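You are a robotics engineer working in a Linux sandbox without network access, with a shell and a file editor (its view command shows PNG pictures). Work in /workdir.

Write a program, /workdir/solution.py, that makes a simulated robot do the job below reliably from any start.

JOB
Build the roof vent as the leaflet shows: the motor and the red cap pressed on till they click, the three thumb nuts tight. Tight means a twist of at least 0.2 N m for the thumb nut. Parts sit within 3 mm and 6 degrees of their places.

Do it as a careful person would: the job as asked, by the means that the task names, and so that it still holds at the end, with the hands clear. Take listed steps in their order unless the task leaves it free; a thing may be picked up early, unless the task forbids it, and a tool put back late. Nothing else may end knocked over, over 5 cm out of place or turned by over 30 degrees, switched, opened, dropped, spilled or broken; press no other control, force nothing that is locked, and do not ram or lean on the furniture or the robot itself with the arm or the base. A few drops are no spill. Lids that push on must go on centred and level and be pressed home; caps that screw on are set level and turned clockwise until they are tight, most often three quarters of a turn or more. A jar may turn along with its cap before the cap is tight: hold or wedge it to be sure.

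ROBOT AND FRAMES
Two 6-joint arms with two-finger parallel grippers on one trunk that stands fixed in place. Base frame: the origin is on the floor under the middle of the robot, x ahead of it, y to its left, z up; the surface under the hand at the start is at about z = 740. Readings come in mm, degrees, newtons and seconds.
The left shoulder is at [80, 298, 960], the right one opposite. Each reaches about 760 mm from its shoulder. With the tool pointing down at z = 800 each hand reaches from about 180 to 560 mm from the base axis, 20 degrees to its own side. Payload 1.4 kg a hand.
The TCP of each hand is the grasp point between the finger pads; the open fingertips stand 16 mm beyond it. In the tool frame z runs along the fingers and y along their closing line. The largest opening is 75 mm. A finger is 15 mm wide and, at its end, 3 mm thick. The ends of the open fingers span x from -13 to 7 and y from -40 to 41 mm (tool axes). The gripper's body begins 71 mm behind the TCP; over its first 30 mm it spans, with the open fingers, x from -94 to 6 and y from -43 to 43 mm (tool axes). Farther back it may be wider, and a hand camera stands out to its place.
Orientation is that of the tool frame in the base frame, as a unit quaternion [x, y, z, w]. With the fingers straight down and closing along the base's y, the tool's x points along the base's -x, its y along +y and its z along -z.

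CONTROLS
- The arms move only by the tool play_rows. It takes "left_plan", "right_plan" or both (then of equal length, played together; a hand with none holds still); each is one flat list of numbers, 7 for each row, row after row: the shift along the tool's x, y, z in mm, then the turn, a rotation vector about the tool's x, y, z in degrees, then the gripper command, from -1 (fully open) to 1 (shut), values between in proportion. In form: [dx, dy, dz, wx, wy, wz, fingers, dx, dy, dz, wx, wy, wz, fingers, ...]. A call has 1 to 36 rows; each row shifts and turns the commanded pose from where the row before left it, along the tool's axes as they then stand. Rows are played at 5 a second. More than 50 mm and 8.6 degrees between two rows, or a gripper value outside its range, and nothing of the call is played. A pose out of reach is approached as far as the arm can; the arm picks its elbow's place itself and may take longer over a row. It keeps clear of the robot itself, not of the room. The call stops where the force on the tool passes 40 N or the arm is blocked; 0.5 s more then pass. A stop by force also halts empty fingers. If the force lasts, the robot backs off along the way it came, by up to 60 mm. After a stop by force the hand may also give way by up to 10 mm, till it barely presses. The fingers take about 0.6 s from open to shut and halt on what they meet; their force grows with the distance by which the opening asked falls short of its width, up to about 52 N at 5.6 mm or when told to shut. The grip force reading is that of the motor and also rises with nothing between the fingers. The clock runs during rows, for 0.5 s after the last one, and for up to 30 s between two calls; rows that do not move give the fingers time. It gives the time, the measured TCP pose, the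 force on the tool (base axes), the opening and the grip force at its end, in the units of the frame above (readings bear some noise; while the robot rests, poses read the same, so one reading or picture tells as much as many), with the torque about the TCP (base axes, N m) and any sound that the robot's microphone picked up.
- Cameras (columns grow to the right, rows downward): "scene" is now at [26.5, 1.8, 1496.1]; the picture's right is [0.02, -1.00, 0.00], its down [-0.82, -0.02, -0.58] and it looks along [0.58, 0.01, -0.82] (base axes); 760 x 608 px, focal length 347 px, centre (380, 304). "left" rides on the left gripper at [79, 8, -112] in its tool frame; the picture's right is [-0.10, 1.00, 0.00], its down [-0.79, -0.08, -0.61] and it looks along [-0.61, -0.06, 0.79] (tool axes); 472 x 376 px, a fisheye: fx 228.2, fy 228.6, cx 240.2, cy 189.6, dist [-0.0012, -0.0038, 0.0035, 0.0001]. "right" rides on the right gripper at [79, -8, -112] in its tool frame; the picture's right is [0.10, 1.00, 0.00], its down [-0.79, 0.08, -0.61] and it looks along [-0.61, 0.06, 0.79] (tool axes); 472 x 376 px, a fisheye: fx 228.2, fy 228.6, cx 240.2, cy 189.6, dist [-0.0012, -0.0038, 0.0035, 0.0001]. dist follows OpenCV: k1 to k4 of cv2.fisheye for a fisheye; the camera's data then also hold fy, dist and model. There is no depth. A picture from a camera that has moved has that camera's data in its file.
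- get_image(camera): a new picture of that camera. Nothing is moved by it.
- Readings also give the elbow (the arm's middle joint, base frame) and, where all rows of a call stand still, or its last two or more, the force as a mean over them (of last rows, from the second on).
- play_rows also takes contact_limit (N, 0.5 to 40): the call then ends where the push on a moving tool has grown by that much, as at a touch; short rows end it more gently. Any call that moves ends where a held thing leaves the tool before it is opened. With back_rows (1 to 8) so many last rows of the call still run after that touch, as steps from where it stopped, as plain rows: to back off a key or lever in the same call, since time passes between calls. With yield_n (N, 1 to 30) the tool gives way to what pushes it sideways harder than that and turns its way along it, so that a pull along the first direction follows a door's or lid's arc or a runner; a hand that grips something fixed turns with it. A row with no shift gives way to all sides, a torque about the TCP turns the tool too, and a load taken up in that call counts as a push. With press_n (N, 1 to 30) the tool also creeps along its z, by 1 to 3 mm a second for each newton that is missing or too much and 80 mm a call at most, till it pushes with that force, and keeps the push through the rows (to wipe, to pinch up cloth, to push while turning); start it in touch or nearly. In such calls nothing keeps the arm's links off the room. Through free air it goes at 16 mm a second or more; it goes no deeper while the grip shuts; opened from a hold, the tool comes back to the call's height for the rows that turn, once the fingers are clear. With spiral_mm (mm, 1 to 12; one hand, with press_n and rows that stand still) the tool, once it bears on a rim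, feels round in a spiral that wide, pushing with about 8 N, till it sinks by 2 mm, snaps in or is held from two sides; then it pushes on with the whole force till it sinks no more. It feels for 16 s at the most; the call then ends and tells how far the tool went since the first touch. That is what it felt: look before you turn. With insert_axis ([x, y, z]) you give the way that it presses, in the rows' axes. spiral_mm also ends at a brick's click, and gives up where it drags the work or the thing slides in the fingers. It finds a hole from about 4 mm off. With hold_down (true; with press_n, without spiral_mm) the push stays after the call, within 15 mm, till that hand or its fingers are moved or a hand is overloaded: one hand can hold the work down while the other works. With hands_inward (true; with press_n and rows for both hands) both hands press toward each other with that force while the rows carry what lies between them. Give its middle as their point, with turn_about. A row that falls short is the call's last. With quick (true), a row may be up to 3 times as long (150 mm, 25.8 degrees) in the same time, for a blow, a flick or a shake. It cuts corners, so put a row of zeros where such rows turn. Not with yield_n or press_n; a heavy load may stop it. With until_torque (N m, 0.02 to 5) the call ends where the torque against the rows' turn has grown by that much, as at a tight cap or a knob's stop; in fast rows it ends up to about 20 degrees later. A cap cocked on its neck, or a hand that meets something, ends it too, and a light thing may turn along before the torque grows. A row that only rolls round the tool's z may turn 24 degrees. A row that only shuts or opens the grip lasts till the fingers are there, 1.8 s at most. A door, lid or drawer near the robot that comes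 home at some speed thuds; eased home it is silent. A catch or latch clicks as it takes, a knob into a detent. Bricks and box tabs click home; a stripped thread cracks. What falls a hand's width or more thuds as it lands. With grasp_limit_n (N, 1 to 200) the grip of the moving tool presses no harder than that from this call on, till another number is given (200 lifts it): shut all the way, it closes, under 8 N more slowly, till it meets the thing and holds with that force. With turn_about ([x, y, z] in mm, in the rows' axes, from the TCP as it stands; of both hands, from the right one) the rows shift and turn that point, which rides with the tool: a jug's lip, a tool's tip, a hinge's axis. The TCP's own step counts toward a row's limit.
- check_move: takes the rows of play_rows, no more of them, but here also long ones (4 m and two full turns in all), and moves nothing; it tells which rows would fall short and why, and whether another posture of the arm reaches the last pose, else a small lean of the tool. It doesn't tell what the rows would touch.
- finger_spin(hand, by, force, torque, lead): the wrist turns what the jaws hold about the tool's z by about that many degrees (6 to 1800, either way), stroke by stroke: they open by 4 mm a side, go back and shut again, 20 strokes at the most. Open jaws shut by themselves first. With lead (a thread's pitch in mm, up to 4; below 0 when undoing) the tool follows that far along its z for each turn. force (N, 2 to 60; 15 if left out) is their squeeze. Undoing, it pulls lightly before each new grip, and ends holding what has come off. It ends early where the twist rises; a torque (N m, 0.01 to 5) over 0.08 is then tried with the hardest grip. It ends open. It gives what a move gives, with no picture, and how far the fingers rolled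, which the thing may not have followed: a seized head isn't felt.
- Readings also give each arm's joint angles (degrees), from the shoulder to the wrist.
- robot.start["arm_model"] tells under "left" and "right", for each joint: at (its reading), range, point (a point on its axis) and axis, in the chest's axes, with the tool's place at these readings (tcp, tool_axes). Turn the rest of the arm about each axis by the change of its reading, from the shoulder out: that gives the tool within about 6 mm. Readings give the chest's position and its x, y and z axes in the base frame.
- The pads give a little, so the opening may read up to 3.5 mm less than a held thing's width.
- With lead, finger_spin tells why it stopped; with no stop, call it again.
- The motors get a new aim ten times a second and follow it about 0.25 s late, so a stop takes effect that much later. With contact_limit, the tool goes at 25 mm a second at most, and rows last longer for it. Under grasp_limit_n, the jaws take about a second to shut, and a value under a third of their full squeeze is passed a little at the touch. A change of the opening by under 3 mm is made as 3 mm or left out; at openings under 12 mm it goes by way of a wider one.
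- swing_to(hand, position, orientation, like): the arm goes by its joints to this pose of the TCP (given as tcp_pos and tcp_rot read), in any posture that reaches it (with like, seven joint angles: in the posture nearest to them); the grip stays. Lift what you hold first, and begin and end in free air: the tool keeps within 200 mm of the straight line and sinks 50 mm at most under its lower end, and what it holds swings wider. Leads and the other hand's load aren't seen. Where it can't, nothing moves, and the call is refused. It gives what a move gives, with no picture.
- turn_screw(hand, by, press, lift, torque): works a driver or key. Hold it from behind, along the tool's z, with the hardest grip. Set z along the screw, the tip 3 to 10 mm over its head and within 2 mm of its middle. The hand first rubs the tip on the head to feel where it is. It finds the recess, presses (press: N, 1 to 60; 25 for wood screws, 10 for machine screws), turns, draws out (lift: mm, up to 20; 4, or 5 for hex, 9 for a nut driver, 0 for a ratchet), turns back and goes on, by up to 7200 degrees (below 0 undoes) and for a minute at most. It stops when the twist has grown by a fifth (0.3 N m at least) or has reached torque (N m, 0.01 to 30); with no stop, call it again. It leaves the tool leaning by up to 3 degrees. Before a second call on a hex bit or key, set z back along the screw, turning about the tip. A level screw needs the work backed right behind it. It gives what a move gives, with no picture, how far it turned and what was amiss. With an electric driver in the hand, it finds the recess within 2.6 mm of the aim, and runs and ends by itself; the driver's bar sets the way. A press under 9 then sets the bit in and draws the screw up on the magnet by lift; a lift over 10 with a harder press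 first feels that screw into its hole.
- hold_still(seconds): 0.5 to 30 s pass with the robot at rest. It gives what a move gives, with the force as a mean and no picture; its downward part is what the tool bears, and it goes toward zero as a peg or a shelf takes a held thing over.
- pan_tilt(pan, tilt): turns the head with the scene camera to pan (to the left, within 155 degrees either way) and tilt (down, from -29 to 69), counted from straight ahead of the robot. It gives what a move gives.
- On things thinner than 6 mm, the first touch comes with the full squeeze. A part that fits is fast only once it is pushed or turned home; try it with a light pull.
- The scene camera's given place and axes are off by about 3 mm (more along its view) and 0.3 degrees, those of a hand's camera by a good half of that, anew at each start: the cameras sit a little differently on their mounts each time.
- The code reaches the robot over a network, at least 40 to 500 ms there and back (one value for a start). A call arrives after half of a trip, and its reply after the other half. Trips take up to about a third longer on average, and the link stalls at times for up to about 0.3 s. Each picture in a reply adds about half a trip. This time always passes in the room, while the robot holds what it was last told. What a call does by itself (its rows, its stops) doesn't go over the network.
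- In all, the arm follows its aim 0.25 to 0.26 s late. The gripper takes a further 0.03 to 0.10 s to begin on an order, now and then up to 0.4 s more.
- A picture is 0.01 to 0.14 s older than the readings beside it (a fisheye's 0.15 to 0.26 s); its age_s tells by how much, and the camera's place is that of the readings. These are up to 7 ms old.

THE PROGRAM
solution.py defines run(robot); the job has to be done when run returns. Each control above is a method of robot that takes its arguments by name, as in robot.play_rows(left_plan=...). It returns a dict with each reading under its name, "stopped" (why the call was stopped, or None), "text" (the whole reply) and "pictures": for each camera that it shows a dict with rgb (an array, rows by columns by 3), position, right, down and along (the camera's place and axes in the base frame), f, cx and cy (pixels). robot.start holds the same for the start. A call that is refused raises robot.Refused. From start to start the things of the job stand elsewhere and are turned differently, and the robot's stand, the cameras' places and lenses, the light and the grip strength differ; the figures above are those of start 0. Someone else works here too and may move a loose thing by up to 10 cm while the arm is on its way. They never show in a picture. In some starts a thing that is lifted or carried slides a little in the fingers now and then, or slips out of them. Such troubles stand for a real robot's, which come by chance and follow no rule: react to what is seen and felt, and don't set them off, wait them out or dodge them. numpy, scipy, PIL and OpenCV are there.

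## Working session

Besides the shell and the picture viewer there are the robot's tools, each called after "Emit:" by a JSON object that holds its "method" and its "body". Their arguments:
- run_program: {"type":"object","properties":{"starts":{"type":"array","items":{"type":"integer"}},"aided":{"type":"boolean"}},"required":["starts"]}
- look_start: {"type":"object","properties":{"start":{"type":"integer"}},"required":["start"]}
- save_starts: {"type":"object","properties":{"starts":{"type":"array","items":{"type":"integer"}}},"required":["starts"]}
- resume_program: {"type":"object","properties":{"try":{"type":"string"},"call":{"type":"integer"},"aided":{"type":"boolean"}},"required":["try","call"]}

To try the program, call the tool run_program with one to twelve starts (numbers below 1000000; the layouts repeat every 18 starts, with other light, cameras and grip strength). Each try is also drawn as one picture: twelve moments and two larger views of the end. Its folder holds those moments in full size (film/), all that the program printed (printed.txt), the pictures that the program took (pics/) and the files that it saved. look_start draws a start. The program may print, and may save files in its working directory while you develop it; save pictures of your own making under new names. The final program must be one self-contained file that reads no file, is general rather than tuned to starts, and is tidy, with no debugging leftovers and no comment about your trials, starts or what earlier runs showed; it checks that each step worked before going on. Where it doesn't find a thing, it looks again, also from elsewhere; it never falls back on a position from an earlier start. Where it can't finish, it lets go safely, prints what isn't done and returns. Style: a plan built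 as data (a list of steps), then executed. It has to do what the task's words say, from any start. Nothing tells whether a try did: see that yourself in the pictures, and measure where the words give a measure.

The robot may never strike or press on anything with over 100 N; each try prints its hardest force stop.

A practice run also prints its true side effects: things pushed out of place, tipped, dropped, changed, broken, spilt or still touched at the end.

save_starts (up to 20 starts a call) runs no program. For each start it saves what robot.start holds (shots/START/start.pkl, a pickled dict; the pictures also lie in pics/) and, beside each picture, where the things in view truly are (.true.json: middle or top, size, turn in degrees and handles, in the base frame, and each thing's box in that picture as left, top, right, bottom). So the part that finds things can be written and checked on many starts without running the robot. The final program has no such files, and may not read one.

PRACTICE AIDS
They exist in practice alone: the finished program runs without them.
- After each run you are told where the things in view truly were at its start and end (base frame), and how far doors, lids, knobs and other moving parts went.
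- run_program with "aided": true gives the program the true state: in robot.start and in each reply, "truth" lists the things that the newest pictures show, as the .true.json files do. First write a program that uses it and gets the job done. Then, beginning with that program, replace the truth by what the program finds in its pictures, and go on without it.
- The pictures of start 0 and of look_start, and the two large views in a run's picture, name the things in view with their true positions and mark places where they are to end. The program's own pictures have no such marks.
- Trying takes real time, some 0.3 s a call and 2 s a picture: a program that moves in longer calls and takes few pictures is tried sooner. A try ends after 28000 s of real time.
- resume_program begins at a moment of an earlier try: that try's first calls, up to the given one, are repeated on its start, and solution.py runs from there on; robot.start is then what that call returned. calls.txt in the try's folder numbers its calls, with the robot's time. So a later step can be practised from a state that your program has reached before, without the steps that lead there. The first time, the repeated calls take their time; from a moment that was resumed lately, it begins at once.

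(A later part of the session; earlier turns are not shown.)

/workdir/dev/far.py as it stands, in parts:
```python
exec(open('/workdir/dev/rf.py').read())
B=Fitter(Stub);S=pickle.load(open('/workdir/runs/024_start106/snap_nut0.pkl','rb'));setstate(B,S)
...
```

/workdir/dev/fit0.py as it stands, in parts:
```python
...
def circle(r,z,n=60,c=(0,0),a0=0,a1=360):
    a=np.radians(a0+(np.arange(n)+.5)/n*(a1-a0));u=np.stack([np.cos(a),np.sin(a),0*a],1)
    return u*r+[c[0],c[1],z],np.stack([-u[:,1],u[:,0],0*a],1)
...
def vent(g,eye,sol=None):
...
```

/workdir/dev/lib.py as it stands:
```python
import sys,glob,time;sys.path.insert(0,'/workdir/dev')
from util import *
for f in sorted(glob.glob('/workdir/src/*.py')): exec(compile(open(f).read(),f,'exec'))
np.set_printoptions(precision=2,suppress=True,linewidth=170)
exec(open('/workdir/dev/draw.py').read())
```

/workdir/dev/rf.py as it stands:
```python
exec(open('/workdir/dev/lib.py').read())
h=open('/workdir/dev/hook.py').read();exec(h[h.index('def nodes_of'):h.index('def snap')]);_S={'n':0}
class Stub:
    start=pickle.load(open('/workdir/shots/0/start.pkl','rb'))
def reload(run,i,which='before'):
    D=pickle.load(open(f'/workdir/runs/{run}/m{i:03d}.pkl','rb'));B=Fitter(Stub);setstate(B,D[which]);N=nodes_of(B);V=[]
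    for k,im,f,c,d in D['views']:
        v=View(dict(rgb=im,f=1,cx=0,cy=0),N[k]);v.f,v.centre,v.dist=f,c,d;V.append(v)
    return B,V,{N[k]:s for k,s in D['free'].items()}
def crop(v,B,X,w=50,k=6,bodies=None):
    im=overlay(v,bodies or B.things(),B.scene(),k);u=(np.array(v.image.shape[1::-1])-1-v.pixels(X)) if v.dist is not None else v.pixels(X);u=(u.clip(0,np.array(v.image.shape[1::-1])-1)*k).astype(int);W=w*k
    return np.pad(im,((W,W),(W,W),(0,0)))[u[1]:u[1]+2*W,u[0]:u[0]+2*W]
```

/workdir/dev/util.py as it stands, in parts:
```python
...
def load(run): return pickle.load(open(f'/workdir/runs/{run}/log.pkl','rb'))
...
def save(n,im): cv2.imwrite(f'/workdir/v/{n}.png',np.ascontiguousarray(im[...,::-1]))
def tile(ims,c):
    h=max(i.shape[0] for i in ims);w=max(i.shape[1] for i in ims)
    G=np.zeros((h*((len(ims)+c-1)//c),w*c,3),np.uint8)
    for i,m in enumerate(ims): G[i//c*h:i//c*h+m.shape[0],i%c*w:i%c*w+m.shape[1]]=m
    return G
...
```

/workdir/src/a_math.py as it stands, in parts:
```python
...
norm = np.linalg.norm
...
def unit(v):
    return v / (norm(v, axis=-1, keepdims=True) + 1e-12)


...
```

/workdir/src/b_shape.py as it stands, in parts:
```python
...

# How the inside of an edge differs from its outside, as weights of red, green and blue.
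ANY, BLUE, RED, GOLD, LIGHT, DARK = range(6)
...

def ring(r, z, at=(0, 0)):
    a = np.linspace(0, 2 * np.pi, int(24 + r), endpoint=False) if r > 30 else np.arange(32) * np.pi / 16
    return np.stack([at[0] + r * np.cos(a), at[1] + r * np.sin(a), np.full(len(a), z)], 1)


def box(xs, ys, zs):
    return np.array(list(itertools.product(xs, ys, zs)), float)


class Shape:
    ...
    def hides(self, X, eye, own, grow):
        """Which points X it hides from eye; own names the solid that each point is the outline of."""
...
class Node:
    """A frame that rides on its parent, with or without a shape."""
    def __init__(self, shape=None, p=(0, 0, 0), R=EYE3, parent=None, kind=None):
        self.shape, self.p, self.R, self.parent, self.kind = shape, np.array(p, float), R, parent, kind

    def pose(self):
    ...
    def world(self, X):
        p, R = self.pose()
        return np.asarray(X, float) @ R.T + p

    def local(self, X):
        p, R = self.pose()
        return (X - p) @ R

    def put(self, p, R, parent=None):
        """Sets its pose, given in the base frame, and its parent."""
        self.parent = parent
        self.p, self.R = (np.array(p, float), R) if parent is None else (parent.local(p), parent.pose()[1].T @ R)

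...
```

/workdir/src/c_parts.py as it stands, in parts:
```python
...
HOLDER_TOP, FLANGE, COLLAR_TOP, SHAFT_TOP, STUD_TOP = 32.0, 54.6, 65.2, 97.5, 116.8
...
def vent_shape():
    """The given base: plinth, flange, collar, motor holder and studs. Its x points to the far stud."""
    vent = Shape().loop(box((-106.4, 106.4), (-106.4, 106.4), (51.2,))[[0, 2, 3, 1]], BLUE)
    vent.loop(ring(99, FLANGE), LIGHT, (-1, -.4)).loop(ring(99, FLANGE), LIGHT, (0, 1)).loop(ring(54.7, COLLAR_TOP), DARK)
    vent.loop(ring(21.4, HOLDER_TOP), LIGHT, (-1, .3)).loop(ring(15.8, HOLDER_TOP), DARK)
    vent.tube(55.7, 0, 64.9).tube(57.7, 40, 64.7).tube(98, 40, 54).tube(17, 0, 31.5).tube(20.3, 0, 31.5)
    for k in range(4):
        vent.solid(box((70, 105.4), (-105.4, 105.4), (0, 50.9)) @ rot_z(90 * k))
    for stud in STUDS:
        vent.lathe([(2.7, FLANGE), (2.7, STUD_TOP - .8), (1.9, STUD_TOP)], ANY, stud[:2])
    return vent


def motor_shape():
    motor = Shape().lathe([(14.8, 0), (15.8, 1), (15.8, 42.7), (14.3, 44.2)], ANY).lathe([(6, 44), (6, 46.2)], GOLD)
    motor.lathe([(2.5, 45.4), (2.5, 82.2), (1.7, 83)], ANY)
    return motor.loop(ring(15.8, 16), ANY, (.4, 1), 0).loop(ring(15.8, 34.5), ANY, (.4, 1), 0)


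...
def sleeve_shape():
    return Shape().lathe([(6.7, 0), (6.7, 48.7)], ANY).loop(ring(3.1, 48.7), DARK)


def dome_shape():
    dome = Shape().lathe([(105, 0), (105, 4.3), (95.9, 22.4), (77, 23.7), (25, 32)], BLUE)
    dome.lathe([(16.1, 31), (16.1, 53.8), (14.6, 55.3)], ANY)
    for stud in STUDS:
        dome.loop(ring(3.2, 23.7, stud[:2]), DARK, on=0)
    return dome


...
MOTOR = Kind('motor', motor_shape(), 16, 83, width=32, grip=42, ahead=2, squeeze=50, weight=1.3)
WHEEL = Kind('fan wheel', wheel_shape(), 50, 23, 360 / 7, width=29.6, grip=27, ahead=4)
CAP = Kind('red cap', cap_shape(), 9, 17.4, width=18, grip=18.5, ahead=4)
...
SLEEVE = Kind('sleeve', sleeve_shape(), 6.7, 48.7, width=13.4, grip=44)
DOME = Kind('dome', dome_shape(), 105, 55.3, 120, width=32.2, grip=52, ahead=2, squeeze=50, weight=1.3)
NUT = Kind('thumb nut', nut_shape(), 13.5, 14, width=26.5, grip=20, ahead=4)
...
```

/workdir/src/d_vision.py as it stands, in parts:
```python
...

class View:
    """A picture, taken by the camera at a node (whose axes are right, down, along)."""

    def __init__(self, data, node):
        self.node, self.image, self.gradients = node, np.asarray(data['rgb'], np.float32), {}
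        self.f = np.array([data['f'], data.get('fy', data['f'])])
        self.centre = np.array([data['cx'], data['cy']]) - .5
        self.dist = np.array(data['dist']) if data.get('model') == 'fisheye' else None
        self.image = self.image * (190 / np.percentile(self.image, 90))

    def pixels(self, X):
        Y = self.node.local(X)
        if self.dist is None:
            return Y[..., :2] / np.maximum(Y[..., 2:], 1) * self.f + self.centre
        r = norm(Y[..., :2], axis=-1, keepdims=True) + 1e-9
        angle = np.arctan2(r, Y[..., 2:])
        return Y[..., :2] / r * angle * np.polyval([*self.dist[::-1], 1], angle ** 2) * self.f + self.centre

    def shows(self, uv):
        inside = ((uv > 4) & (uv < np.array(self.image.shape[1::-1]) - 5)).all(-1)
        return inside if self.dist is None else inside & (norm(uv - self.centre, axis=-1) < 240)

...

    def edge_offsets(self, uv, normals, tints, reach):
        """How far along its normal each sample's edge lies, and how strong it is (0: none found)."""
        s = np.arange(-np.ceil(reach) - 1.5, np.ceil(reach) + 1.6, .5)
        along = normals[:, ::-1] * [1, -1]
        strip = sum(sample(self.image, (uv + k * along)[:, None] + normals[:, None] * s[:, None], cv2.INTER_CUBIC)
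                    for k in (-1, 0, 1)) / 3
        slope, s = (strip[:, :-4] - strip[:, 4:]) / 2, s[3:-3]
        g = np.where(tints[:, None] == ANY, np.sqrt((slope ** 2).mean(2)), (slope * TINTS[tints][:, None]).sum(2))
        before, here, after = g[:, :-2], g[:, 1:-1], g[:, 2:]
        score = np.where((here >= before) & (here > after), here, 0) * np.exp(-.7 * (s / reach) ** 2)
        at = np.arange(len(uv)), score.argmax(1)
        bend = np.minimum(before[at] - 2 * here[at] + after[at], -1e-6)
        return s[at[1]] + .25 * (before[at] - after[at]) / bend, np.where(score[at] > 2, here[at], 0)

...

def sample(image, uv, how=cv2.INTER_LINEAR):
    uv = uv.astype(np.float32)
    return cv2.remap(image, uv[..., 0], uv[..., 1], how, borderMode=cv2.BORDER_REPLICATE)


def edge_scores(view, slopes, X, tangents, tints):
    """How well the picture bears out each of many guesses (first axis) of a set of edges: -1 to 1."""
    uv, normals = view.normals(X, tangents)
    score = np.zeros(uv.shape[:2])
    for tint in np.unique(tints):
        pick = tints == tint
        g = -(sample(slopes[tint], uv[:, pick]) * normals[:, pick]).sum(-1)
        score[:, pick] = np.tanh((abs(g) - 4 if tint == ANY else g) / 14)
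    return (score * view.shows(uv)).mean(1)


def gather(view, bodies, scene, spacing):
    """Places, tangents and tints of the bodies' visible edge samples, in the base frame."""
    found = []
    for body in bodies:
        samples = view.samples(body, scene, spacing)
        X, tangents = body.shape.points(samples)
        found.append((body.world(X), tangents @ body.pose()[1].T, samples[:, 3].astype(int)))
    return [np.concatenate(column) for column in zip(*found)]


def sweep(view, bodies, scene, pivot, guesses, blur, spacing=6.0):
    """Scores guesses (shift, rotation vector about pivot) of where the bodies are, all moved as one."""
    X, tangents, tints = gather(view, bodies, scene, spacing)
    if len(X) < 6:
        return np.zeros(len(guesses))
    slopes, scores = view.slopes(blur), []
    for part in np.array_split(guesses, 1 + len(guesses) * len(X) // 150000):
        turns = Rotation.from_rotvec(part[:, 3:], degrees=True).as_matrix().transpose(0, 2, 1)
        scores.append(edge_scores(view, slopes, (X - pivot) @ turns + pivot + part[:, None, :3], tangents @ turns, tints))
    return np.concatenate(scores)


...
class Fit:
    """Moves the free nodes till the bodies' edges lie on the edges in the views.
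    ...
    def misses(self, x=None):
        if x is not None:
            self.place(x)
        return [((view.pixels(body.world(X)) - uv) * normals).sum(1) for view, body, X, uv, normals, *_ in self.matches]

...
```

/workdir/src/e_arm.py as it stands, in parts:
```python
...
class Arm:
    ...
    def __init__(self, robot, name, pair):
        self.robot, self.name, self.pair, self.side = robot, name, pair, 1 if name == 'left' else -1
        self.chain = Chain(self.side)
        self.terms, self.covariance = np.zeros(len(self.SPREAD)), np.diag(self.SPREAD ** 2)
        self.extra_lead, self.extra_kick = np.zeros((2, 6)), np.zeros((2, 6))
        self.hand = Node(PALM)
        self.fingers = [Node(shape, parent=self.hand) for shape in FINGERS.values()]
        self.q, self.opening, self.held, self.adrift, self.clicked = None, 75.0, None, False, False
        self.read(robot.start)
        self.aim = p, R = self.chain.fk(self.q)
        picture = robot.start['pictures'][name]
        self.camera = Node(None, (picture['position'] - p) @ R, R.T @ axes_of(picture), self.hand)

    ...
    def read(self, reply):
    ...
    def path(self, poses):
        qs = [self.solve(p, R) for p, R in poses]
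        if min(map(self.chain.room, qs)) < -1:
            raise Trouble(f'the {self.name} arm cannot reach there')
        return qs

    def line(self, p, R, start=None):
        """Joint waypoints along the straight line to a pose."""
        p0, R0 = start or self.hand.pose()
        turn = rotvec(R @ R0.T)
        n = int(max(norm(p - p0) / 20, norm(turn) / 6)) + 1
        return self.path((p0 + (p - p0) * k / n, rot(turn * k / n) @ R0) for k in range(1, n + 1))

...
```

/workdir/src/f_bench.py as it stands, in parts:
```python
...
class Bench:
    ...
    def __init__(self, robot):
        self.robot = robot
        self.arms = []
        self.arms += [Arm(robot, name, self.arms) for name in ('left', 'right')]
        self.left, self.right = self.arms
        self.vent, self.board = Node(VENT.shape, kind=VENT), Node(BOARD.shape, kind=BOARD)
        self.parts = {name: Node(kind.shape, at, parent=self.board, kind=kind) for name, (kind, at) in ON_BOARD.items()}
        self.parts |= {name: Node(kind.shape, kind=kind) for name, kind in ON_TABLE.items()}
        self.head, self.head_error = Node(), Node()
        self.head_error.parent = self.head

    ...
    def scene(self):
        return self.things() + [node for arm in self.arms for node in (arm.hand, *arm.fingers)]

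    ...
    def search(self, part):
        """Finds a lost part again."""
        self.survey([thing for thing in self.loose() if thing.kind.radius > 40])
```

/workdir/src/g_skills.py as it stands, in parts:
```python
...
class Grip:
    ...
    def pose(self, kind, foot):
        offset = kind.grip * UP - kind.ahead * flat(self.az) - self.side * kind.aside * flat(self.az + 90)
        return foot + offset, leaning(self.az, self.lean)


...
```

View /workdir/v/a.png

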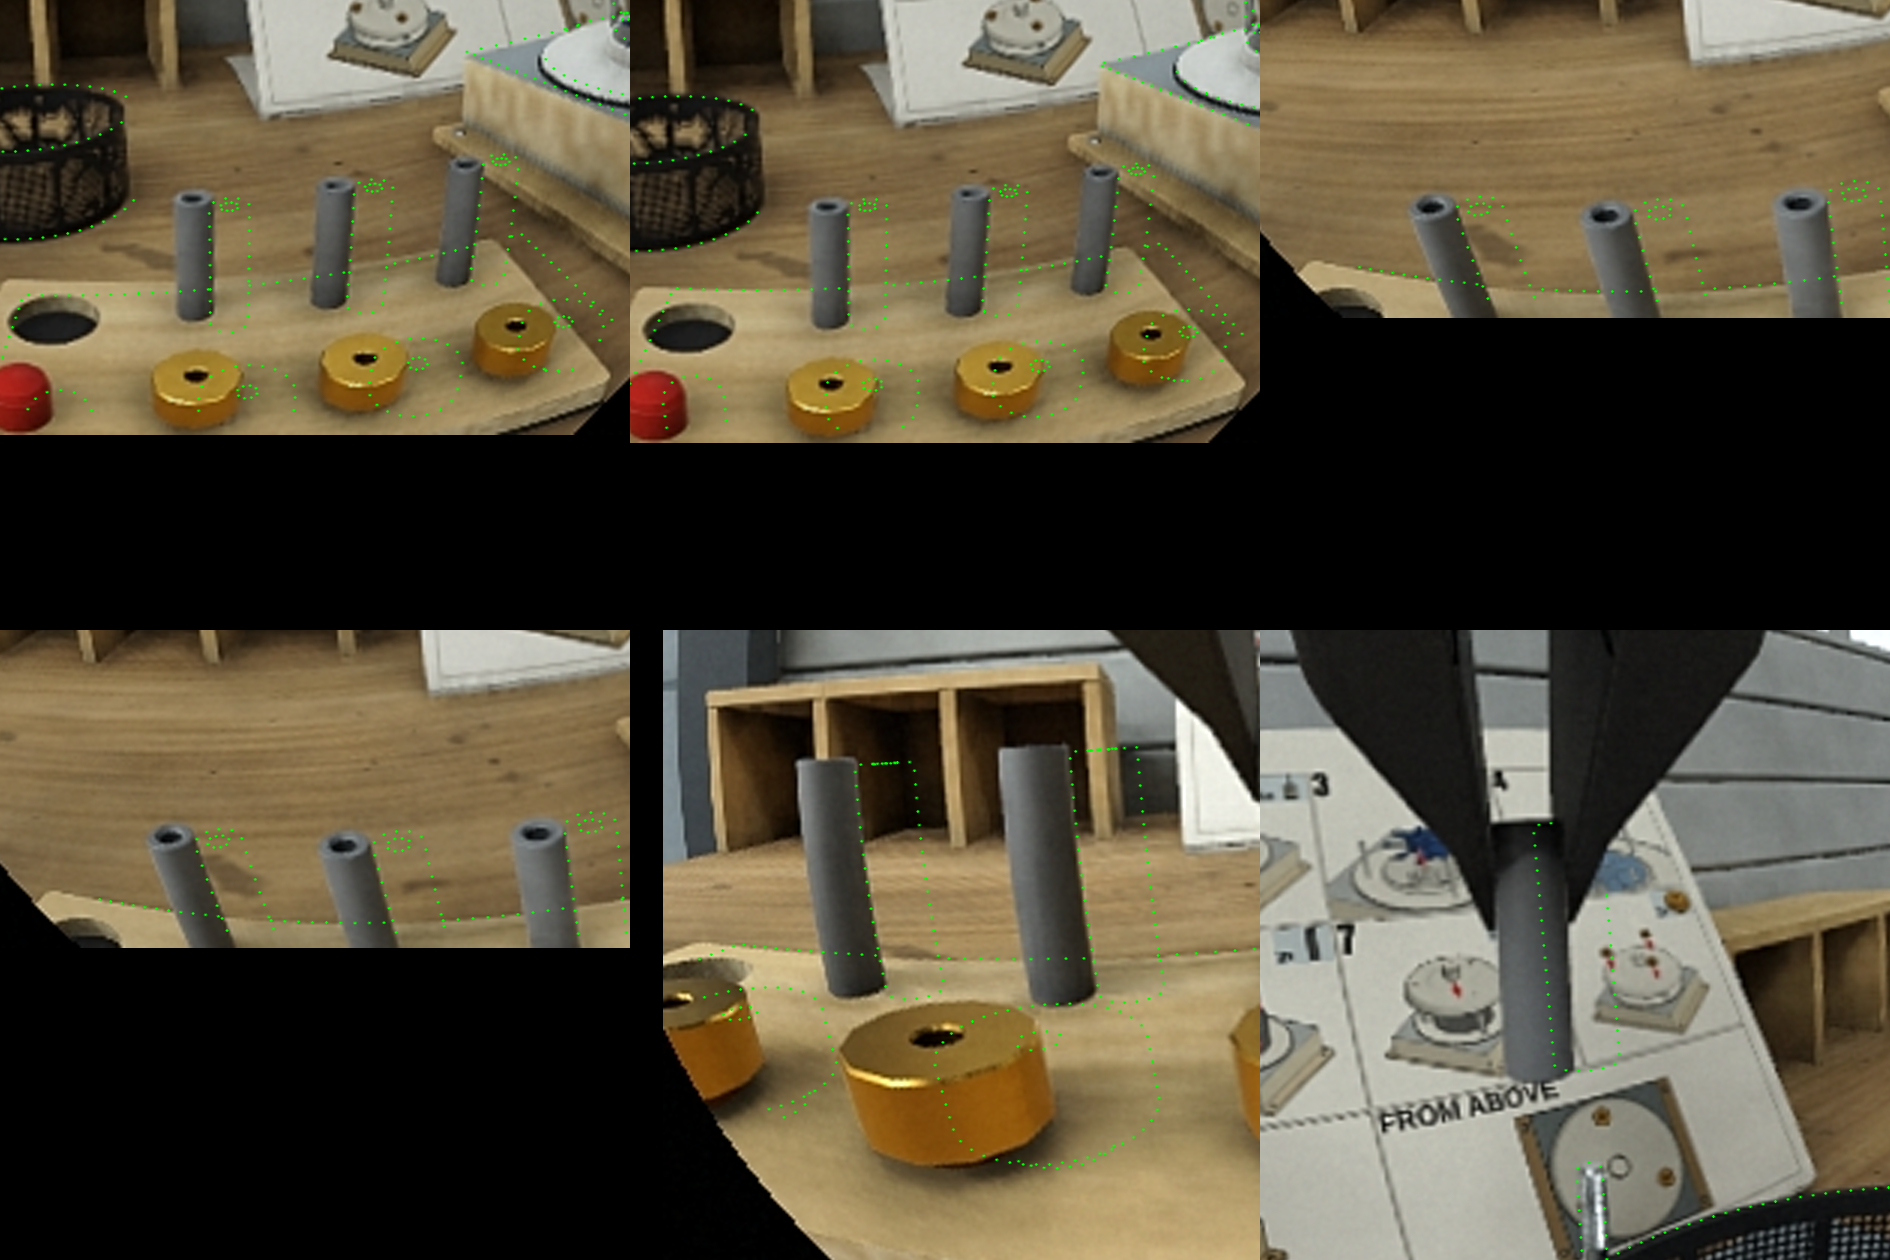

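```bash
cd /workdir && cat > dev/col.py <<'E'
exec(open('/workdir/dev/rf.py').read())
import re
out=[]
def seen(v,B,body,X):
    eye=v.node.pose()[0];ok=v.shows(v.pixels(X))
    for o in B.scene():
        if o is not body: ok&=~o.shape.hides(o.local(X),o.local(eye),np.full(len(X),-1),2)
    return ok
for run in sorted(glob.glob('/workdir/runs/024_start1*')):
    run=run.split('/')[-1];txt=open(f'/workdir/runs/{run}/debug.txt').read()
    bad=re.search(r'RECOVER|SLID',txt[txt.index('STEP sleeve 0'):]) if 'STEP sleeve 0' in txt else None
    cutat=txt.index('STEP sleeve 0')+bad.start() if bad else len(txt)
    for i in map(int,re.findall(r'\] M(\d+) ',txt[:cutat])):
        if run.endswith('104') and (i==20 or i>27): continue
        B,V,F=reload(run,i,'after')
        for v in V:
            cam='l' if v.node is B.left.camera else 'r'
            def add(name,body,X):
                ok=seen(v,B,body,X)
                if ok.sum()>2: out.append((run[-3:],cam,i,name,sample(v.image,v.pixels(X[ok])[None])[0]))
            X=B.vent.world(ring(88,FLANGE));add('white',B.vent,X)
            for n,m in B.parts.items():
                k=m.kind
                if norm(m.pose()[0]-v.node.pose()[0])>330: continue
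                if k is SLEEVE: add('sleeve',m,m.world(box((-3,0,3),(-3,0,3),(8,16,24,32,40))))
                if k is NUT: add('nut',m,m.world(np.vstack([ring(8,9),ring(4,7)])))
                if k is CAP: add('cap',m,m.world(np.vstack([ring(4,9),ring(4,5)])))
                if k is MOTOR: add('motor',m,m.world(box((-7,0,7),(-7,0,7),(14,22,30,38))))
                if k is WHEEL: add('wheel',m,m.world(np.vstack([ring(9,12),ring(9,17)])))
                if k is DOME: add('dome',m,m.world(np.vstack([ring(60,26),ring(90,20)])))
            add('board',B.board,B.board.world(box(range(-50,90,14),(-4,4),(12,))))
            add('table',None,np.c_[B.vent.world(ring(165,0))])
pickle.dump(out,open('/workdir/dev/col.pkl','wb'))
E
time python dev/col.py; python - <<'E'
import pickle,numpy as np
np.set_printoptions(precision=2,suppress=True,linewidth=170)
out=pickle.load(open('/workdir/dev/col.pkl','rb'))
f=lambda c:np.stack([np.log((c[:,0]+4)/(c[:,1]+4)),np.log((c[:,2]+4)/(c[:,1]+4)),c.mean(1)],1)
for run in sorted({o[0] for o in out}):
  for cam in 'lr':
    s=f'{run}{cam}'
    for name in ('white','sleeve','nut','table'):
        c=[o[4] for o in out if o[:2]==(run,cam) and o[3]==name]
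        if c: s+=f' | {name} {np.median(f(np.vstack(c)),0)}'
    print(s)
E
```

```text
100l | white [  0.02  -0.06 176.58] | sleeve [ 0.08 -0.13 66.92] | nut [ 0.32 -1.17 91.19] | table [ 0.26 -0.45 95.61]
100r | white [  0.03  -0.06 178.6 ] | sleeve [ 0.05 -0.08 63.05] | table [ 0.24 -0.43 99.42]
101l | white [  0.08  -0.13 176.2 ] | sleeve [ 0.15 -0.21 74.76] | nut [ 0.38 -1.26 91.07] | table [  0.31  -0.54 101.46]
101r | white [  0.04  -0.08 174.53] | sleeve [ 0.05 -0.08 61.15] | table [  0.24  -0.43 102.15]
102l | white [  0.03  -0.03 173.79] | sleeve [ 0.09 -0.07 66.9 ] | nut [ 0.38 -1.14 78.61] | table [ 0.27 -0.43 95.03]
102r | white [  0.05  -0.04 172.34] | sleeve [ 0.08 -0.04 64.  ] | table [  0.24  -0.4  104.52]
103l | white [  0.01  -0.01 188.5 ] | sleeve [ 0.05 -0.01 67.94] | nut [ 0.43 -1.16 73.03] | table [ 0.24 -0.36 97.8 ]
103r | white [  0.02  -0.01 178.13] | sleeve [ 0.09 -0.07 52.77] | table [  0.22  -0.36 100.19]
104l | white [ -0.02  -0.03 181.76] | sleeve [-0.01 -0.03 82.29] | nut [ 0.41 -1.29 74.49] | table [ 0.21 -0.4  92.46]
104r | white [ -0.    -0.03 181.57] | sleeve [ 0.03 -0.08 54.97] | table [  0.17  -0.34 104.01]
105l | white [  0.02  -0.04 178.43] | sleeve [ 0.07 -0.09 65.57] | nut [ 0.31 -1.07 91.44] | table [ 0.25 -0.4  90.79]
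105r | white [  0.    -0.02 183.26] | sleeve [ 0.03 -0.02 63.59] | table [ 0.21 -0.35 96.55]
106l | white [  0.03  -0.01 177.89] | sleeve [ 0.07 -0.02 70.57] | nut [ 0.32 -1.1  84.79] | table [  0.24  -0.37 100.1 ]
106r | white [  0.04  -0.05 179.15] | sleeve [ 0.08 -0.05 66.94] | table [  0.25  -0.42 100.18]
107l | white [  0.05  -0.05 182.39] | sleeve [ 0.11 -0.11 66.07] | nut [ 0.32 -1.08 99.52] | table [ 0.28 -0.42 93.91]
107r | white [  0.02  -0.06 181.92] | sleeve [ 0.05 -0.07 62.2 ] | table [  0.23  -0.42 101.23]
108l | white [  0.11  -0.08 182.43] | sleeve [ 0.18 -0.13 67.32] | nut [ 0.42 -1.13 94.03] | table [ 0.33 -0.43 95.18]
108r | white [  0.    -0.01 190.03] | sleeve [ 0.05 -0.07 60.07] | table [ 0.2  -0.35 99.22]
109l | white [  0.07  -0.11 172.12] | sleeve [ 0.14 -0.2  64.36] | nut [ 0.39 -1.23 88.33] | table [ 0.31 -0.5  90.59]
109r | white [  0.04  -0.1  176.35] | sleeve [ 0.08 -0.14 56.31] | nut [ 0.42 -1.23 69.11] | table [ 0.25 -0.48 96.03]
110l | white [ -0.04  -0.03 185.86] | sleeve [ 0.01 -0.09 77.01] | nut [  0.21  -1.01 111.  ] | table [ 0.18 -0.4  97.23]
110r | white [  0.05  -0.08 180.16] | sleeve [ 0.09 -0.11 66.39] | table [  0.24  -0.39 113.62]
111l | white [  0.01  -0.07 176.64] | sleeve [ 0.06 -0.14 66.41] | nut [ 0.29 -1.15 88.66] | table [ 0.23 -0.45 96.05]
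111r | white [  0.05  -0.09 184.18] | sleeve [ 0.07 -0.11 66.6 ] | table [ 0.25 -0.46 99.42]
real	0m39.067s
user	0m37.109s
sys	0m1.039s
```

```bash
cd /workdir && python - <<'E'
import pickle,numpy as np,sys,cv2
sys.path.insert(0,'dev');from util import *
np.set_printoptions(precision=2,suppress=True,linewidth=170)
out=pickle.load(open('/workdir/dev/col.pkl','rb'))
W={}
for key in {o[:2] for o in out}:
    w=np.median(np.vstack([o[4] for o in out if o[:2]==key and o[3]=='white']),0);W[key]=w/w.mean()
f=lambda c:np.stack([np.log((c[:,0]+8)/(c[:,1]+8)),np.log((c[:,2]+8)/(c[:,1]+8)),np.log(c.mean(1)+8)],1)
ims=[];ims2=[]
for name in 'white sleeve motor dome nut cap wheel board table'.split():
    C=np.vstack([o[4]/W[o[:2]] for o in out if o[3]==name]);c=f(C)
    print(name,len(c),*[np.percentile(c,p,axis=0) for p in (3,15,50,85,97)])
    for L,(a,b,ra,rb) in ((ims,(1,0,(-2.2,1.2),(-1.2,2))),(ims2,(1,2,(-2.2,1.2),(2.5,5.7)))):
        H=np.histogram2d(c[:,b],c[:,a],200,[rb,ra])[0][::-1];H=(255*np.log1p(H)/np.log1p(H.max())).astype(np.uint8)
        im=cv2.applyColorMap(H,cv2.COLORMAP_JET)[...,::-1].copy();cv2.putText(im,name,(3,15),0,.5,(255,255,255));cv2.line(im,(129,0),(129,200),(200,200,200));L.append(im)
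save('a',tile(ims+ims2,9))
E
```

```text
white 67028 [-0.02 -0.05  4.67] [-0.01 -0.01  5.1 ] [-0.    0.    5.23] [0.01 0.01 5.33] [0.03 0.03 5.45]
sleeve 20850 [-0.   -0.15  3.82] [ 0.02 -0.1   4.07] [ 0.05 -0.05  4.32] [ 0.08 -0.    4.53] [0.11 0.03 4.68]
motor 5414 [-0.04 -0.38  3.47] [ 0.   -0.14  4.02] [ 0.04 -0.08  4.58] [0.08 0.   5.05] [0.23 0.06 5.3 ]
dome 8829 [-0.02 -0.02  5.1 ] [-0.01 -0.01  5.21] [-0.    0.    5.29] [0.01 0.01 5.34] [0.01 0.02 5.38]
nut 24247 [ 0.16 -1.7   3.76] [ 0.21 -1.44  4.15] [ 0.29 -1.02  4.56] [ 0.51 -0.79  4.9 ] [ 0.57 -0.6   5.08]
cap 9055 [ 1.08 -0.39  3.51] [ 1.25 -0.3   3.65] [ 1.39 -0.19  3.88] [ 1.5  -0.1   4.45] [ 1.59 -0.05  4.63]
wheel 16218 [-0.83  0.32  3.35] [-0.75  0.51  3.63] [-0.63  0.62  3.94] [-0.44  0.68  4.3 ] [-0.17  0.72  4.62]
board 6662 [ 0.09 -0.38  4.82] [ 0.1  -0.33  4.93] [ 0.14 -0.25  5.06] [ 0.16 -0.15  5.16] [ 0.18 -0.14  5.2 ]
table 46543 [ 0.11 -0.43  4.16] [ 0.16 -0.39  4.4 ] [ 0.21 -0.35  4.65] [ 0.24 -0.21  4.89] [ 0.26 -0.1   5.07]
```

View /workdir/v/a.png

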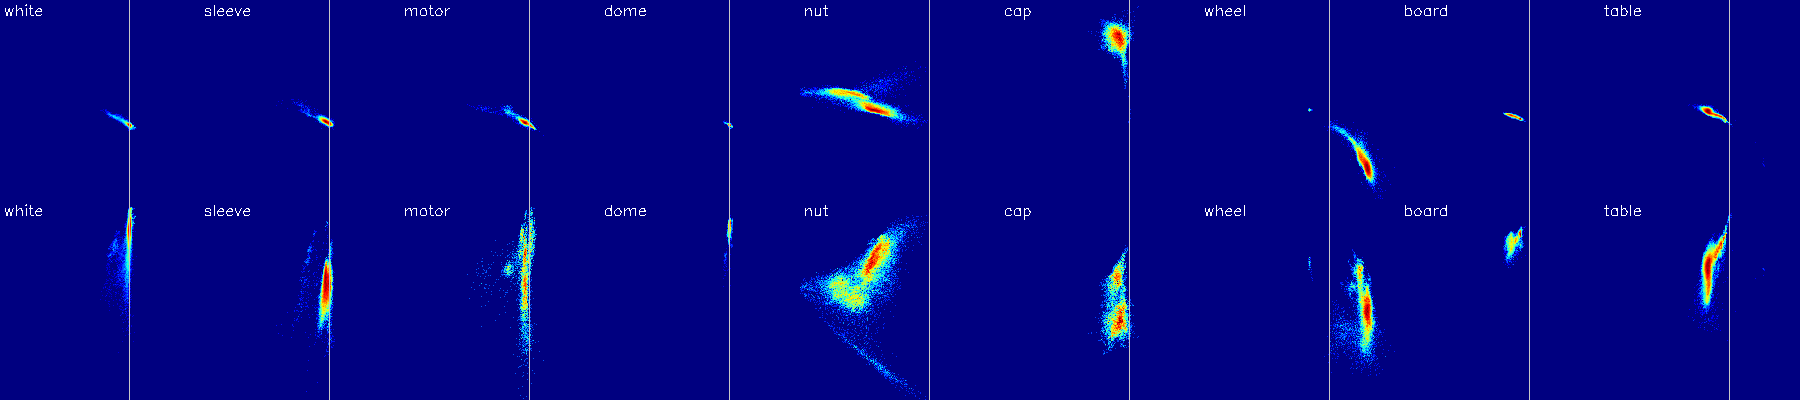

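```bash
cd /workdir && for r in runs/024_start1*; do python - <<E
import pickle,numpy as np
L=pickle.load(open('$r/calls.pkl','rb'));last={};s='$r'[-3:]
for n,name,k,r in L:
    for t in r.get('truth') or []:
        if t['name'] in ('parts board','fly screen','vent dome','fan wheel'):
            c=np.array(t['centre'])
            if t['name'] in last and np.linalg.norm(c-last[t['name']])>2.5 and abs(c[2]-last[t['name']][2])<2 and c[2]<775: s+=f" [{n}] {t['name']} {last[t['name']][:2]}->{c[:2]} y{t['yaw']};"
            last[t['name']]=c
print(s)
E
done; grep -h SURVEY runs/024_start104/debug.txt | head -2; python - <<'E'
import pickle
L=pickle.load(open('/workdir/runs/024_start104/calls.pkl','rb'))
for n,name,k,r in L[:8]:
    if r.get('truth'): print([(t['name'],t['centre'],t['yaw']) for t in r['truth']]);print(r['truth'][0]);break
E
```

```text
100
101 [51] fan wheel [641. 197.]->[637. 198.] y-82.0; [103] fly screen [728. 356.]->[731. 358.] y-74.0;
102 [121] fly screen [785. 353.]->[781. 352.] y-75.0;
103 [51] fan wheel [620. 295.]->[568. 287.] y-85.0;
104
105
106
107 [117] fly screen [707. 377.]->[710. 376.] y-107.0;
108 [54] fan wheel [627. 190.]->[630. 188.] y-74.0;
109
110
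111
[4] SURVEY vent base [584.  -2.] 0 0.74; parts board [509. 280.] -97 0.41; wheel [654. 226.] 2 0.72; screen [690. 379.] 0 0.93; dome [ 569. -236.] 36 0.74;
[77] SURVEY parts board [509. 279.] -98 0.53; screen [691. 379.] 4 0.94; dome [ 569. -235.] 36 0.74;
[('fan wheel', [650.0, 228.0, 752.0], -102.0), ('fly screen', [686.0, 380.0, 764.0], -96.0), ('vent dome', [566.0, -233.0, 768.0], -54.0), ('spacer sleeve', [535.0, 301.0, 777.0], -98.0), ('spacer sleeve', [529.0, 252.0, 777.0], -98.0), ('spacer sleeve', [522.0, 202.0, 777.0], -98.0), ('fan motor', [538.0, 353.0, 786.0], -98.0), ('shaft cap', [482.0, 361.0, 761.0], -98.0), ('thumb nut', [480.0, 309.0, 759.0], -98.0), ('thumb nut', [473.0, 259.0, 759.0], -98.0), ('thumb nut', [466.0, 210.0, 759.0], -98.0), ('parts board', [504.0, 280.0, 752.0], -98.0)]
{'name': 'fan wheel', 'centre': [650.0, 228.0, 752.0], 'size': [98.0, 100.0, 24.0], 'yaw': -102.0, 'tilt': 0, 'foot_top_z': [740.0, 764.0]}
```

```bash
cd /workdir && rm -rf src_old && cp -r src src_old && python - <<'E'
import sys;sys.path.insert(0,'dev');from sub import *
cut('src/b_shape.py','# How the inside of an edge differs','def ring(','''# How an edge shows. For some, the inside exceeds the outside in a mix of red, green and blue;
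# for others, the inside has a paint: ranges of redness, yellowness and lightness (see View.paint).
ANY, LIGHT, DARK, COOL, BLUE, RED, GOLD, GREY, STEEL, WHITE = range(10)
CONTRASTS = {LIGHT: (.33, .33, .33), DARK: (-.33, -.33, -.33), COOL: (-1.2, 0, 1.2)}
PAINTS = {BLUE: ((-9, -.08), (-9, -.15), (2.8, 9)), RED: ((.6, 9), (-9, 9), (3, 9)), GOLD: ((0, .8), (.52, 9), (3.3, 9)),
          GREY: ((-.1, .17), (-.1, .21), (3.6, 4.85)), STEEL: ((-.1, .15), (-.15, .21), (0, 9)),
          WHITE: ((-.07, .08), (-.09, .12), (4.6, 9))}


''')
sub('src/c_parts.py',[("[[0, 2, 3, 1]], BLUE)","[[0, 2, 3, 1]], COOL)"),
("(14.3, 44.2)], ANY)","(14.3, 44.2)], STEEL)"),
("[(6.7, 0), (6.7, 48.7)], ANY)","[(6.7, 0), (6.7, 48.7)], GREY)"),
("(25, 32)], BLUE)","(25, 32)], WHITE)"),("(14.6, 55.3)], ANY)","(14.6, 55.3)], WHITE)")])
sub('src/b_shape.py',[("""np.array(p, float), R, parent, kind
""","""np.array(p, float), R, parent, kind
"""),])
cut('src/d_vision.py','class View:','    def pixels(','''class Camera(Node):
    """A node whose axes are a camera's right, down and along."""
    white = np.ones(3, np.float32)      # its colour cast


class View:
    """A picture, taken by a camera."""

    def __init__(self, data, node):
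        self.node, self.image, self.maps = node, np.asarray(data['rgb'], np.float32), {}
        self.f = np.array([data['f'], data.get('fy', data['f'])])
        self.centre = np.array([data['cx'], data['cy']]) - .5
        self.dist = np.array(data['dist']) if data.get('model') == 'fisheye' else None
        self.image = self.image * (190 / np.percentile(self.image, 90))

    def balance(self, X):
        """Learns the camera's colour cast from points that are mostly white."""
        colour = np.median(sample(self.image, self.pixels(X)[None])[0], axis=0)
        self.node.white, self.maps = colour / colour.mean(), {}

''')
cut('src/d_vision.py','    def edge_offsets(','def sample(','''    def paint(self, tint, blur):
        """A map of how like a paint the picture is, from 0 to 1."""
        if (tint, blur) not in self.maps:
            r, g, b = np.moveaxis(cv2.GaussianBlur(self.image, (0, 0), .6) / self.node.white + 8, 2, 0)
            features = np.log(r / g), np.log(g / b), np.log((r + g + b) / 3)
            within = [np.minimum(x - low, high - x) / soft for x, (low, high), soft in zip(features, PAINTS[tint], (.06, .08, .25))]
            self.maps[tint, blur] = cv2.GaussianBlur((.5 + np.min(within, 0)).clip(0, 1), (0, 0), .7 * blur)
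        return self.maps[tint, blur]

    def slopes(self, blur):
        """Maps of how the blurred picture's colours change from column to column, and from row to row."""
        if blur not in self.maps:
            soft = cv2.GaussianBlur(self.image, (0, 0), blur)
            self.maps[blur] = [270 * blur * slope / (soft.sum(2, keepdims=True) + 60) for slope in np.gradient(soft, axis=(1, 0))]
        return self.maps[blur]

    def edge_offsets(self, uv, normals, tints, reach):
        """How far along its normal each sample's edge lies, and how strong it is (0: none found)."""
        s = np.arange(-np.ceil(reach) - 1.5, np.ceil(reach) + 1.6, .5)
        lines, along = uv[:, None] + normals[:, None] * s[:, None], normals[:, None, ::-1] * [1, -1]
        strip = sum(sample(self.image, lines + k * along, cv2.INTER_CUBIC) for k in (-1, 0, 1)) / 3
        slope, s = (strip[:, :-4] - strip[:, 4:]) / 2, s[3:-3]
        g, fitting = np.zeros(slope.shape[:2]), np.ones((len(uv), len(s)))
        for tint in np.unique(tints):
            pick = tints == tint
            g[pick] = contrast(slope[pick], tint)
            if tint in PAINTS:
                fitting[pick] = sample(self.paint(tint, .5), lines[pick, :-6]) > .3
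        before, here, after = g[:, :-2], g[:, 1:-1], g[:, 2:]
        score = np.where((here >= before) & (here > after), here, 0) * fitting * np.exp(-.7 * (s / reach) ** 2)
        at = np.arange(len(uv)), score.argmax(1)
        bend = np.minimum(before[at] - 2 * here[at] + after[at], -1e-6)
        return s[at[1]] + .25 * (before[at] - after[at]) / bend, np.where(score[at] > 2, here[at], 0)

    def edge_scores(self, X, tangents, tints, blur):
        """How well the picture bears out each of many guesses (first axis) of a set of edges: -1 to 1."""
        uv, normals = self.normals(X, tangents)
        slope = -sum(sample(slopes, uv) * normals[..., k, None] for k, slopes in enumerate(self.slopes(blur)))
        score = np.zeros(uv.shape[:2])
        for tint in np.unique(tints):
            pick = tints == tint
            edge = np.tanh((contrast(slope[:, pick], tint) - 4 * (tint == ANY)) / 14)
            if tint in PAINTS:
                inside, outside = (sample(self.paint(tint, blur), uv[:, pick] + k * blur * normals[:, pick]) for k in (-1.2, 1.2))
                edge = .5 * inside * edge + .7 * (inside - outside)
            score[:, pick] = edge
        return (score * self.shows(uv)).mean(1)


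def contrast(slope, tint):
    return slope @ CONTRASTS[tint] if tint in CONTRASTS else np.sqrt((slope ** 2).mean(-1))


''')
cut('src/d_vision.py','def edge_scores(view','def gather(','')
sub('src/d_vision.py',[("slopes, scores = view.slopes(blur), []","scores = []"),
("scores.append(edge_scores(view, slopes, (X - pivot) @ turns + pivot + part[:, None, :3], tangents @ turns, tints))","scores.append(view.edge_scores((X - pivot) @ turns + pivot + part[:, None, :3], tangents @ turns, tints, blur))")])
sub('src/e_arm.py',[("self.camera = Node(None,","self.camera = Camera(None,")])
sub('src/f_bench.py',[("self.head, self.head_error = Node(), Node()\n        self.head_error.parent = self.head","self.head = Node()\n        self.head_error = Camera(parent=self.head)")])
E
ls shots/0 shots/0/pics; ls runs/024_start104/pics | head -5; cat dev/t15.py dev/t14.py | head -40
```

```text
shots/0:
pics
start.pkl

shots/0/pics:
000_left.json
000_left.png
000_left.true.json
000_right.json
000_right.png
000_right.true.json
000_scene.json
000_scene.png
000_scene.true.json
000_left.json
000_left.png
000_right.json
000_right.png
000_scene.json
exec(open('/workdir/dev/rf.py').read())
for r,h,c in ((8.6,15.6,1.9),(9,15.6,1.9),(9,16.5,1.9),(9,17.5,1.9),(9,17.5,3),(9,16.5,1),(9.3,16.5,2)):
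  sh=Shape().lathe([(r,0),(r,h-c),(r-c,h)],RED);out=[]
  for i in (13,14,15,16,17,18):
    B,V,F=reload('016_start0',i,'after');m=B.parts['cap'];m.shape=sh;p=m.pose()[0]
    f=Fit(V,[m],B.scene(),{m:(1.5,1.5,1.5,1,1,1)},(4,2.5,1.5,1.5));mi=np.concatenate([x[k[5]>0] for x,k in zip(f.misses(),f.matches)]);out.append(f'{(m.pose()[0]-p).round(1)}{f.share[m]:.2f} {np.median(abs(mi)):.2f}')
  print(r,h,c,*out)
exec(open('/workdir/dev/rf.py').read())
B0,V,F=reload('019_start0',3,'before');m=B0.parts['nut 0'];org=(m.p.copy(),m.R)
B5,V,F=reload('019_start0',5,'after');m=B5.parts['nut 0'];m.put(m.pose()[0]+[3.4,-1.2,-1],m.pose()[1],B5.left.hand);good=m.p.copy();print('pick',org[0],'good',good)
for r,hub,top,e,z in ((13.5,7.6,14,12.9,14),(13.5,7.6,14,12.5,14),(13.5,7.6,14,12.9,13.6),(13.5,7.6,13.8,12.8,13.8)):
  sh=Shape().lathe([(r,4.5),(r,top-.7),(r-.7,top)],GOLD).lathe([(hub,0),(hub,5.5)],GOLD).loop(ring(2.9,top),DARK).loop(ring(e,z),LIGHT,(.3,1),0)
  out=[]
  for run,i in [('019_start0',k) for k in (3,4,5,6,7,8,9)]+[('020_start0',k) for k in (2,4,5)]:
    B,V,F=reload(run,i,'after');m=B.parts['nut 0'];m.shape=sh;m.p,m.R=org
    f=Fit(V,[m],B.scene(),{m:(1.5,.8,1.5,1.5,3,1.5)},(6,4,2.5,1.5,1.5));out.append(f'{(m.p-good).round(1)}{f.share[m]:.2f}')
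  print(r,*out)
```

```bash
cd /workdir && cat >> dev/rf.py <<'E'
import re,functools
@functools.cache
def whites(run):
    out=[]
    for i in (1,4):
        B,V,F=reload(run,i,'after');V[0].balance(B.vent.world(ring(88,FLANGE)));out.append(V[0].node.white)
    return out
def load(run,i,which='after'):
    B,V,F=reload(run,i,which);B.right.camera.white,B.left.camera.white=whites(run);return B,V,F
def cases(pattern='024_start1*'):
    """(run,i,stage,part,clean): clean until the step's first SLID or RECOVER"""
    for run in sorted(glob.glob('/workdir/runs/'+pattern)):
        run=run.split('/')[-1];L=open(f'/workdir/runs/{run}/debug.txt').read().split('\n');part=None;k=0
        for j,l in enumerate(L):
            if ' STEP ' in l: part=l.split('STEP ')[1];clean=True;k=0
            if 'RECOVER' in l or 'SLID' in L[min(j+1,len(L)-1)]: clean=False
            m=re.search(r'\] M(\d+) ',l)
            if m and part:
                nxt=' '.join(L[j+1:j+3]);stage='sight' if 'sight' in L[j+1] or 'SLID' in L[j+1] else 'inspect' if 'INSPECT' in L[j+1] else f'pick{k}';k+=1
                yield run,int(m[1]),stage,part,clean and not (run.endswith('104') and int(m[1])>34)
E
cat > dev/ev1.py <<'E'
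exec(open('/workdir/dev/rf.py').read())
import collections
rng=np.random.default_rng(0);T=collections.defaultdict(list)
for run,i,stage,part,clean in cases():
    if not clean or (len(sys.argv)>1 and part.split()[0] not in sys.argv[1:]): continue
    B,V,F=load(run,i);m=B.parts[part];p0,R0=m.p,m.R
    f=Fit(V,[m],B.scene(),{m:(1,1,1,1,1,1)},(2.5,1.5));good=f.share[m];d=norm(m.p-p0)
    s=unit(rng.normal(size=3)*[1,1,0])*rng.uniform(10,18);m.p,m.R=p0,R0;m.put(m.pose()[0]+s,m.pose()[1],m.parent);p1=m.p
    f=Fit(V,[m],B.scene(),{m:(3,3,1,1,1,1)},(6,4,2.5,1.5,1.5))
    T[part.split()[0],stage].append((good,d,f.share[m] if norm(m.p-p0)>4 else np.nan,int(run[-3:]),i))
for k in sorted(T):
    a=np.array(T[k]);w=a[a[:,0].argmin()];print(k,len(a),'true',np.percentile(a[:,0],[0,10,50]),'moved',np.percentile(a[:,1],[50,100]),'false',np.nanpercentile(a[:,2],[50,90,100]),'worst',w[3:].astype(int))
E
time python dev/ev1.py 2>&1 | grep -v Warn
```

```text
('cap', 'inspect') 9 true [0.83 0.84 0.9 ] moved [0.19 0.43] false [0.14 0.31 0.31] worst [107  24]
('cap', 'pick0') 12 true [0.07 1.   1.  ] moved [0.17 0.25] false [0.14 0.38 0.54] worst [104  20]
('cap', 'pick1') 11 true [0.76 0.78 0.83] moved [0.41 0.81] false [0.13 0.19 0.24] worst [110  20]
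('cap', 'pick2') 11 true [0.33 0.54 0.58] moved [0.71 1.48] false [0.07 0.23 0.62] worst [110  21]
('cap', 'sight') 28 true [0.43 0.49 0.64] moved [0.44 0.73] false [0.16 0.38 0.53] worst [102  26]
('dome', 'inspect') 4 true [0.8  0.81 0.84] moved [0.41 0.49] false [0.27 0.44 0.48] worst [110  94]
('dome', 'pick0') 4 true [0.83 0.83 0.86] moved [0.54 0.9 ] false [0.39 0.6  0.65] worst [110  89]
('dome', 'pick1') 4 true [0.75 0.77 0.82] moved [0.32 0.57] false [0.48 0.62 0.65] worst [110  90]
('dome', 'pick2') 4 true [0.63 0.63 0.66] moved [0.39 0.44] false [0.33 0.41 0.42] worst [110  91]
('dome', 'sight') 8 true [0.75 0.77 0.79] moved [0.2  0.28] false [0.26 0.36 0.43] worst [110  92]
('motor', 'inspect') 10 true [0.57 0.58 0.66] moved [0.18 0.35] false [0.39 0.45 0.45] worst [109  13]
('motor', 'pick0') 12 true [0.58 0.64 0.72] moved [0.36 0.51] false [0.27 0.41 0.51] worst [109   7]
('motor', 'pick1') 12 true [0.62 0.66 0.75] moved [0.71 0.98] false [0.35 0.43 0.49] worst [110   8]
('motor', 'pick2') 12 true [0.53 0.63 0.68] moved [0.71 1.17] false [0.3  0.4  0.41] worst [110   9]
('motor', 'sight') 27 true [0.64 0.68 0.73] moved [0.15 0.72] false [0.31 0.39 0.56] worst [108  12]
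('nut', 'pick0') 4 true [0.88 0.88 0.93] moved [0.07 0.08] false [0.17 0.36 0.44] worst [110  95]
('nut', 'pick1') 4 true [0.58 0.59 0.65] moved [0.41 0.47] false [0.25 0.57 0.7 ] worst [109  63]
('nut', 'pick2') 4 true [0.41 0.43 0.48] moved [1.02 1.11] false [0.2  0.3  0.34] worst [109  64]
('nut', 'sight') 3 true [0.35 0.36 0.41] moved [0.25 1.32] false [0.2  0.23 0.24] worst [106  64]
('screen', 'inspect') 7 true [0.51 0.6  0.78] moved [0.03 0.08] false [0.43 0.52 0.54] worst [104  34]
('screen', 'pick0') 12 true [0.86 0.94 0.97] moved [0.44 0.88] false [0.21 0.27 0.28] worst [102  29]
('screen', 'pick1') 12 true [0.79 0.83 0.87] moved [0.24 0.37] false [0.46 0.62 0.63] worst [101  26]
('screen', 'pick2') 11 true [0.74 0.75 0.82] moved [0.27 0.68] false [0.38 0.51 0.65] worst [100  31]
('screen', 'sight') 28 true [0.47 0.56 0.69] moved [0.24 1.53] false [0.43 0.58 0.62] worst [103  37]
('sleeve', 'inspect') 21 true [0.45 0.5  0.57] moved [0.14 0.32] false [0.31 0.44 0.46] worst [102 108]
('sleeve', 'pick0') 28 true [0.73 0.8  0.93] moved [0.05 0.12] false [0.23 0.58 0.64] worst [102 113]
('sleeve', 'pick1') 28 true [0.58 0.75 0.87] moved [0.29 0.77] false [0.17 0.46 0.57] worst [101  45]
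('sleeve', 'pick2') 28 true [0.39 0.45 0.67] moved [0.5  0.98] false [0.25 0.53 0.58] worst [101  46]
('sleeve', 'sight') 54 true [0.46 0.6  0.74] moved [0.1  0.96] false [0.26 0.39 0.49] worst [100  47]
('wheel', 'inspect') 7 true [0.47 0.51 0.57] moved [0.24 0.34] false [0.15 0.19 0.21] worst [100  22]
('wheel', 'pick0') 12 true [0.64 0.7  0.74] moved [0.15 0.48] false [0.18 0.19 0.19] worst [100  16]
('wheel', 'pick1') 12 true [0.07 0.45 0.54] moved [0.29 0.88] false [0.14 0.19 0.21] worst [103  15]
('wheel', 'pick2') 11 true [0.34 0.4  0.49] moved [0.34 0.7 ] false [0.13 0.22 0.24] worst [100  18]
('wheel', 'sight') 16 true [0.33 0.33 0.42] moved [0.3  0.71] false [0.17 0.26 0.31] worst [100  20]
real	0m43.095s
user	0m42.474s
sys	0m0.558s
```

```bash
cd /workdir && cat >> dev/rf.py <<'E'
def hitmap(f,B,m,size=320,w=None):
    ims=[]
    for mt,miss in zip(f.matches,f.misses()):
        v,body,X=mt[:3]
        if body is not m: continue
        uv=v.pixels(body.world(X));c=(uv.min(0)+uv.max(0))/2;h=w or np.ptp(uv,axis=0).max()/2+8;k=size/2/h
        im=cv2.warpAffine(v.image.clip(0,255).astype(np.uint8),np.array([[k,0,size/2-k*c[0]],[0,k,size/2-k*c[1]]]),(size,size),flags=cv2.INTER_CUBIC)
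        for u,t,ms,s in zip(uv,mt[3],miss,mt[5]):
            P=lambda u:tuple(np.round(((u-c)*k+size/2)*16).astype(int))
            cv2.circle(im,P(u),30,(0,80,255) if s==0 else (0,255,0) if abs(ms)<.8 else (255,0,0),-1,cv2.LINE_AA,4)
            if s>0 and abs(ms)>.8: cv2.line(im,P(u),P(t),(255,0,0),1,cv2.LINE_AA,4)
        ims.append(cv2.putText(np.ascontiguousarray(im[::-1,::-1]),f'{f.share[m]:.2f}',(4,18),0,.6,(255,255,0),2))
    return ims
E
cat > dev/hm.py <<'E'
exec(open('/workdir/dev/rf.py').read())
ims=[];C=list(cases(sys.argv[1]))
for a in sys.argv[2:]:
    name,stage,n=a.split(':');S=[c for c in C if c[4] and c[3].split()[0]==name and c[2]==stage]
    for run,i,stage,part,clean in S[::max(len(S)//int(n),1)][:int(n)]:
        B,V,F=load(run,i);m=B.parts[part];f=Fit(V,[m],B.scene(),{m:(1,1,1,1,1,1)},(4,2.5,2.5));ims+=hitmap(f,B,m)
save('a',tile(ims,6))
E
python dev/hm.py '024_start1*' nut:pick1:2 nut:pick2:4 nut:sight:3 cap:pick2:2 cap:sight:2 sleeve:pick2:2 sleeve:sight:2
```

```text
(no output)
```

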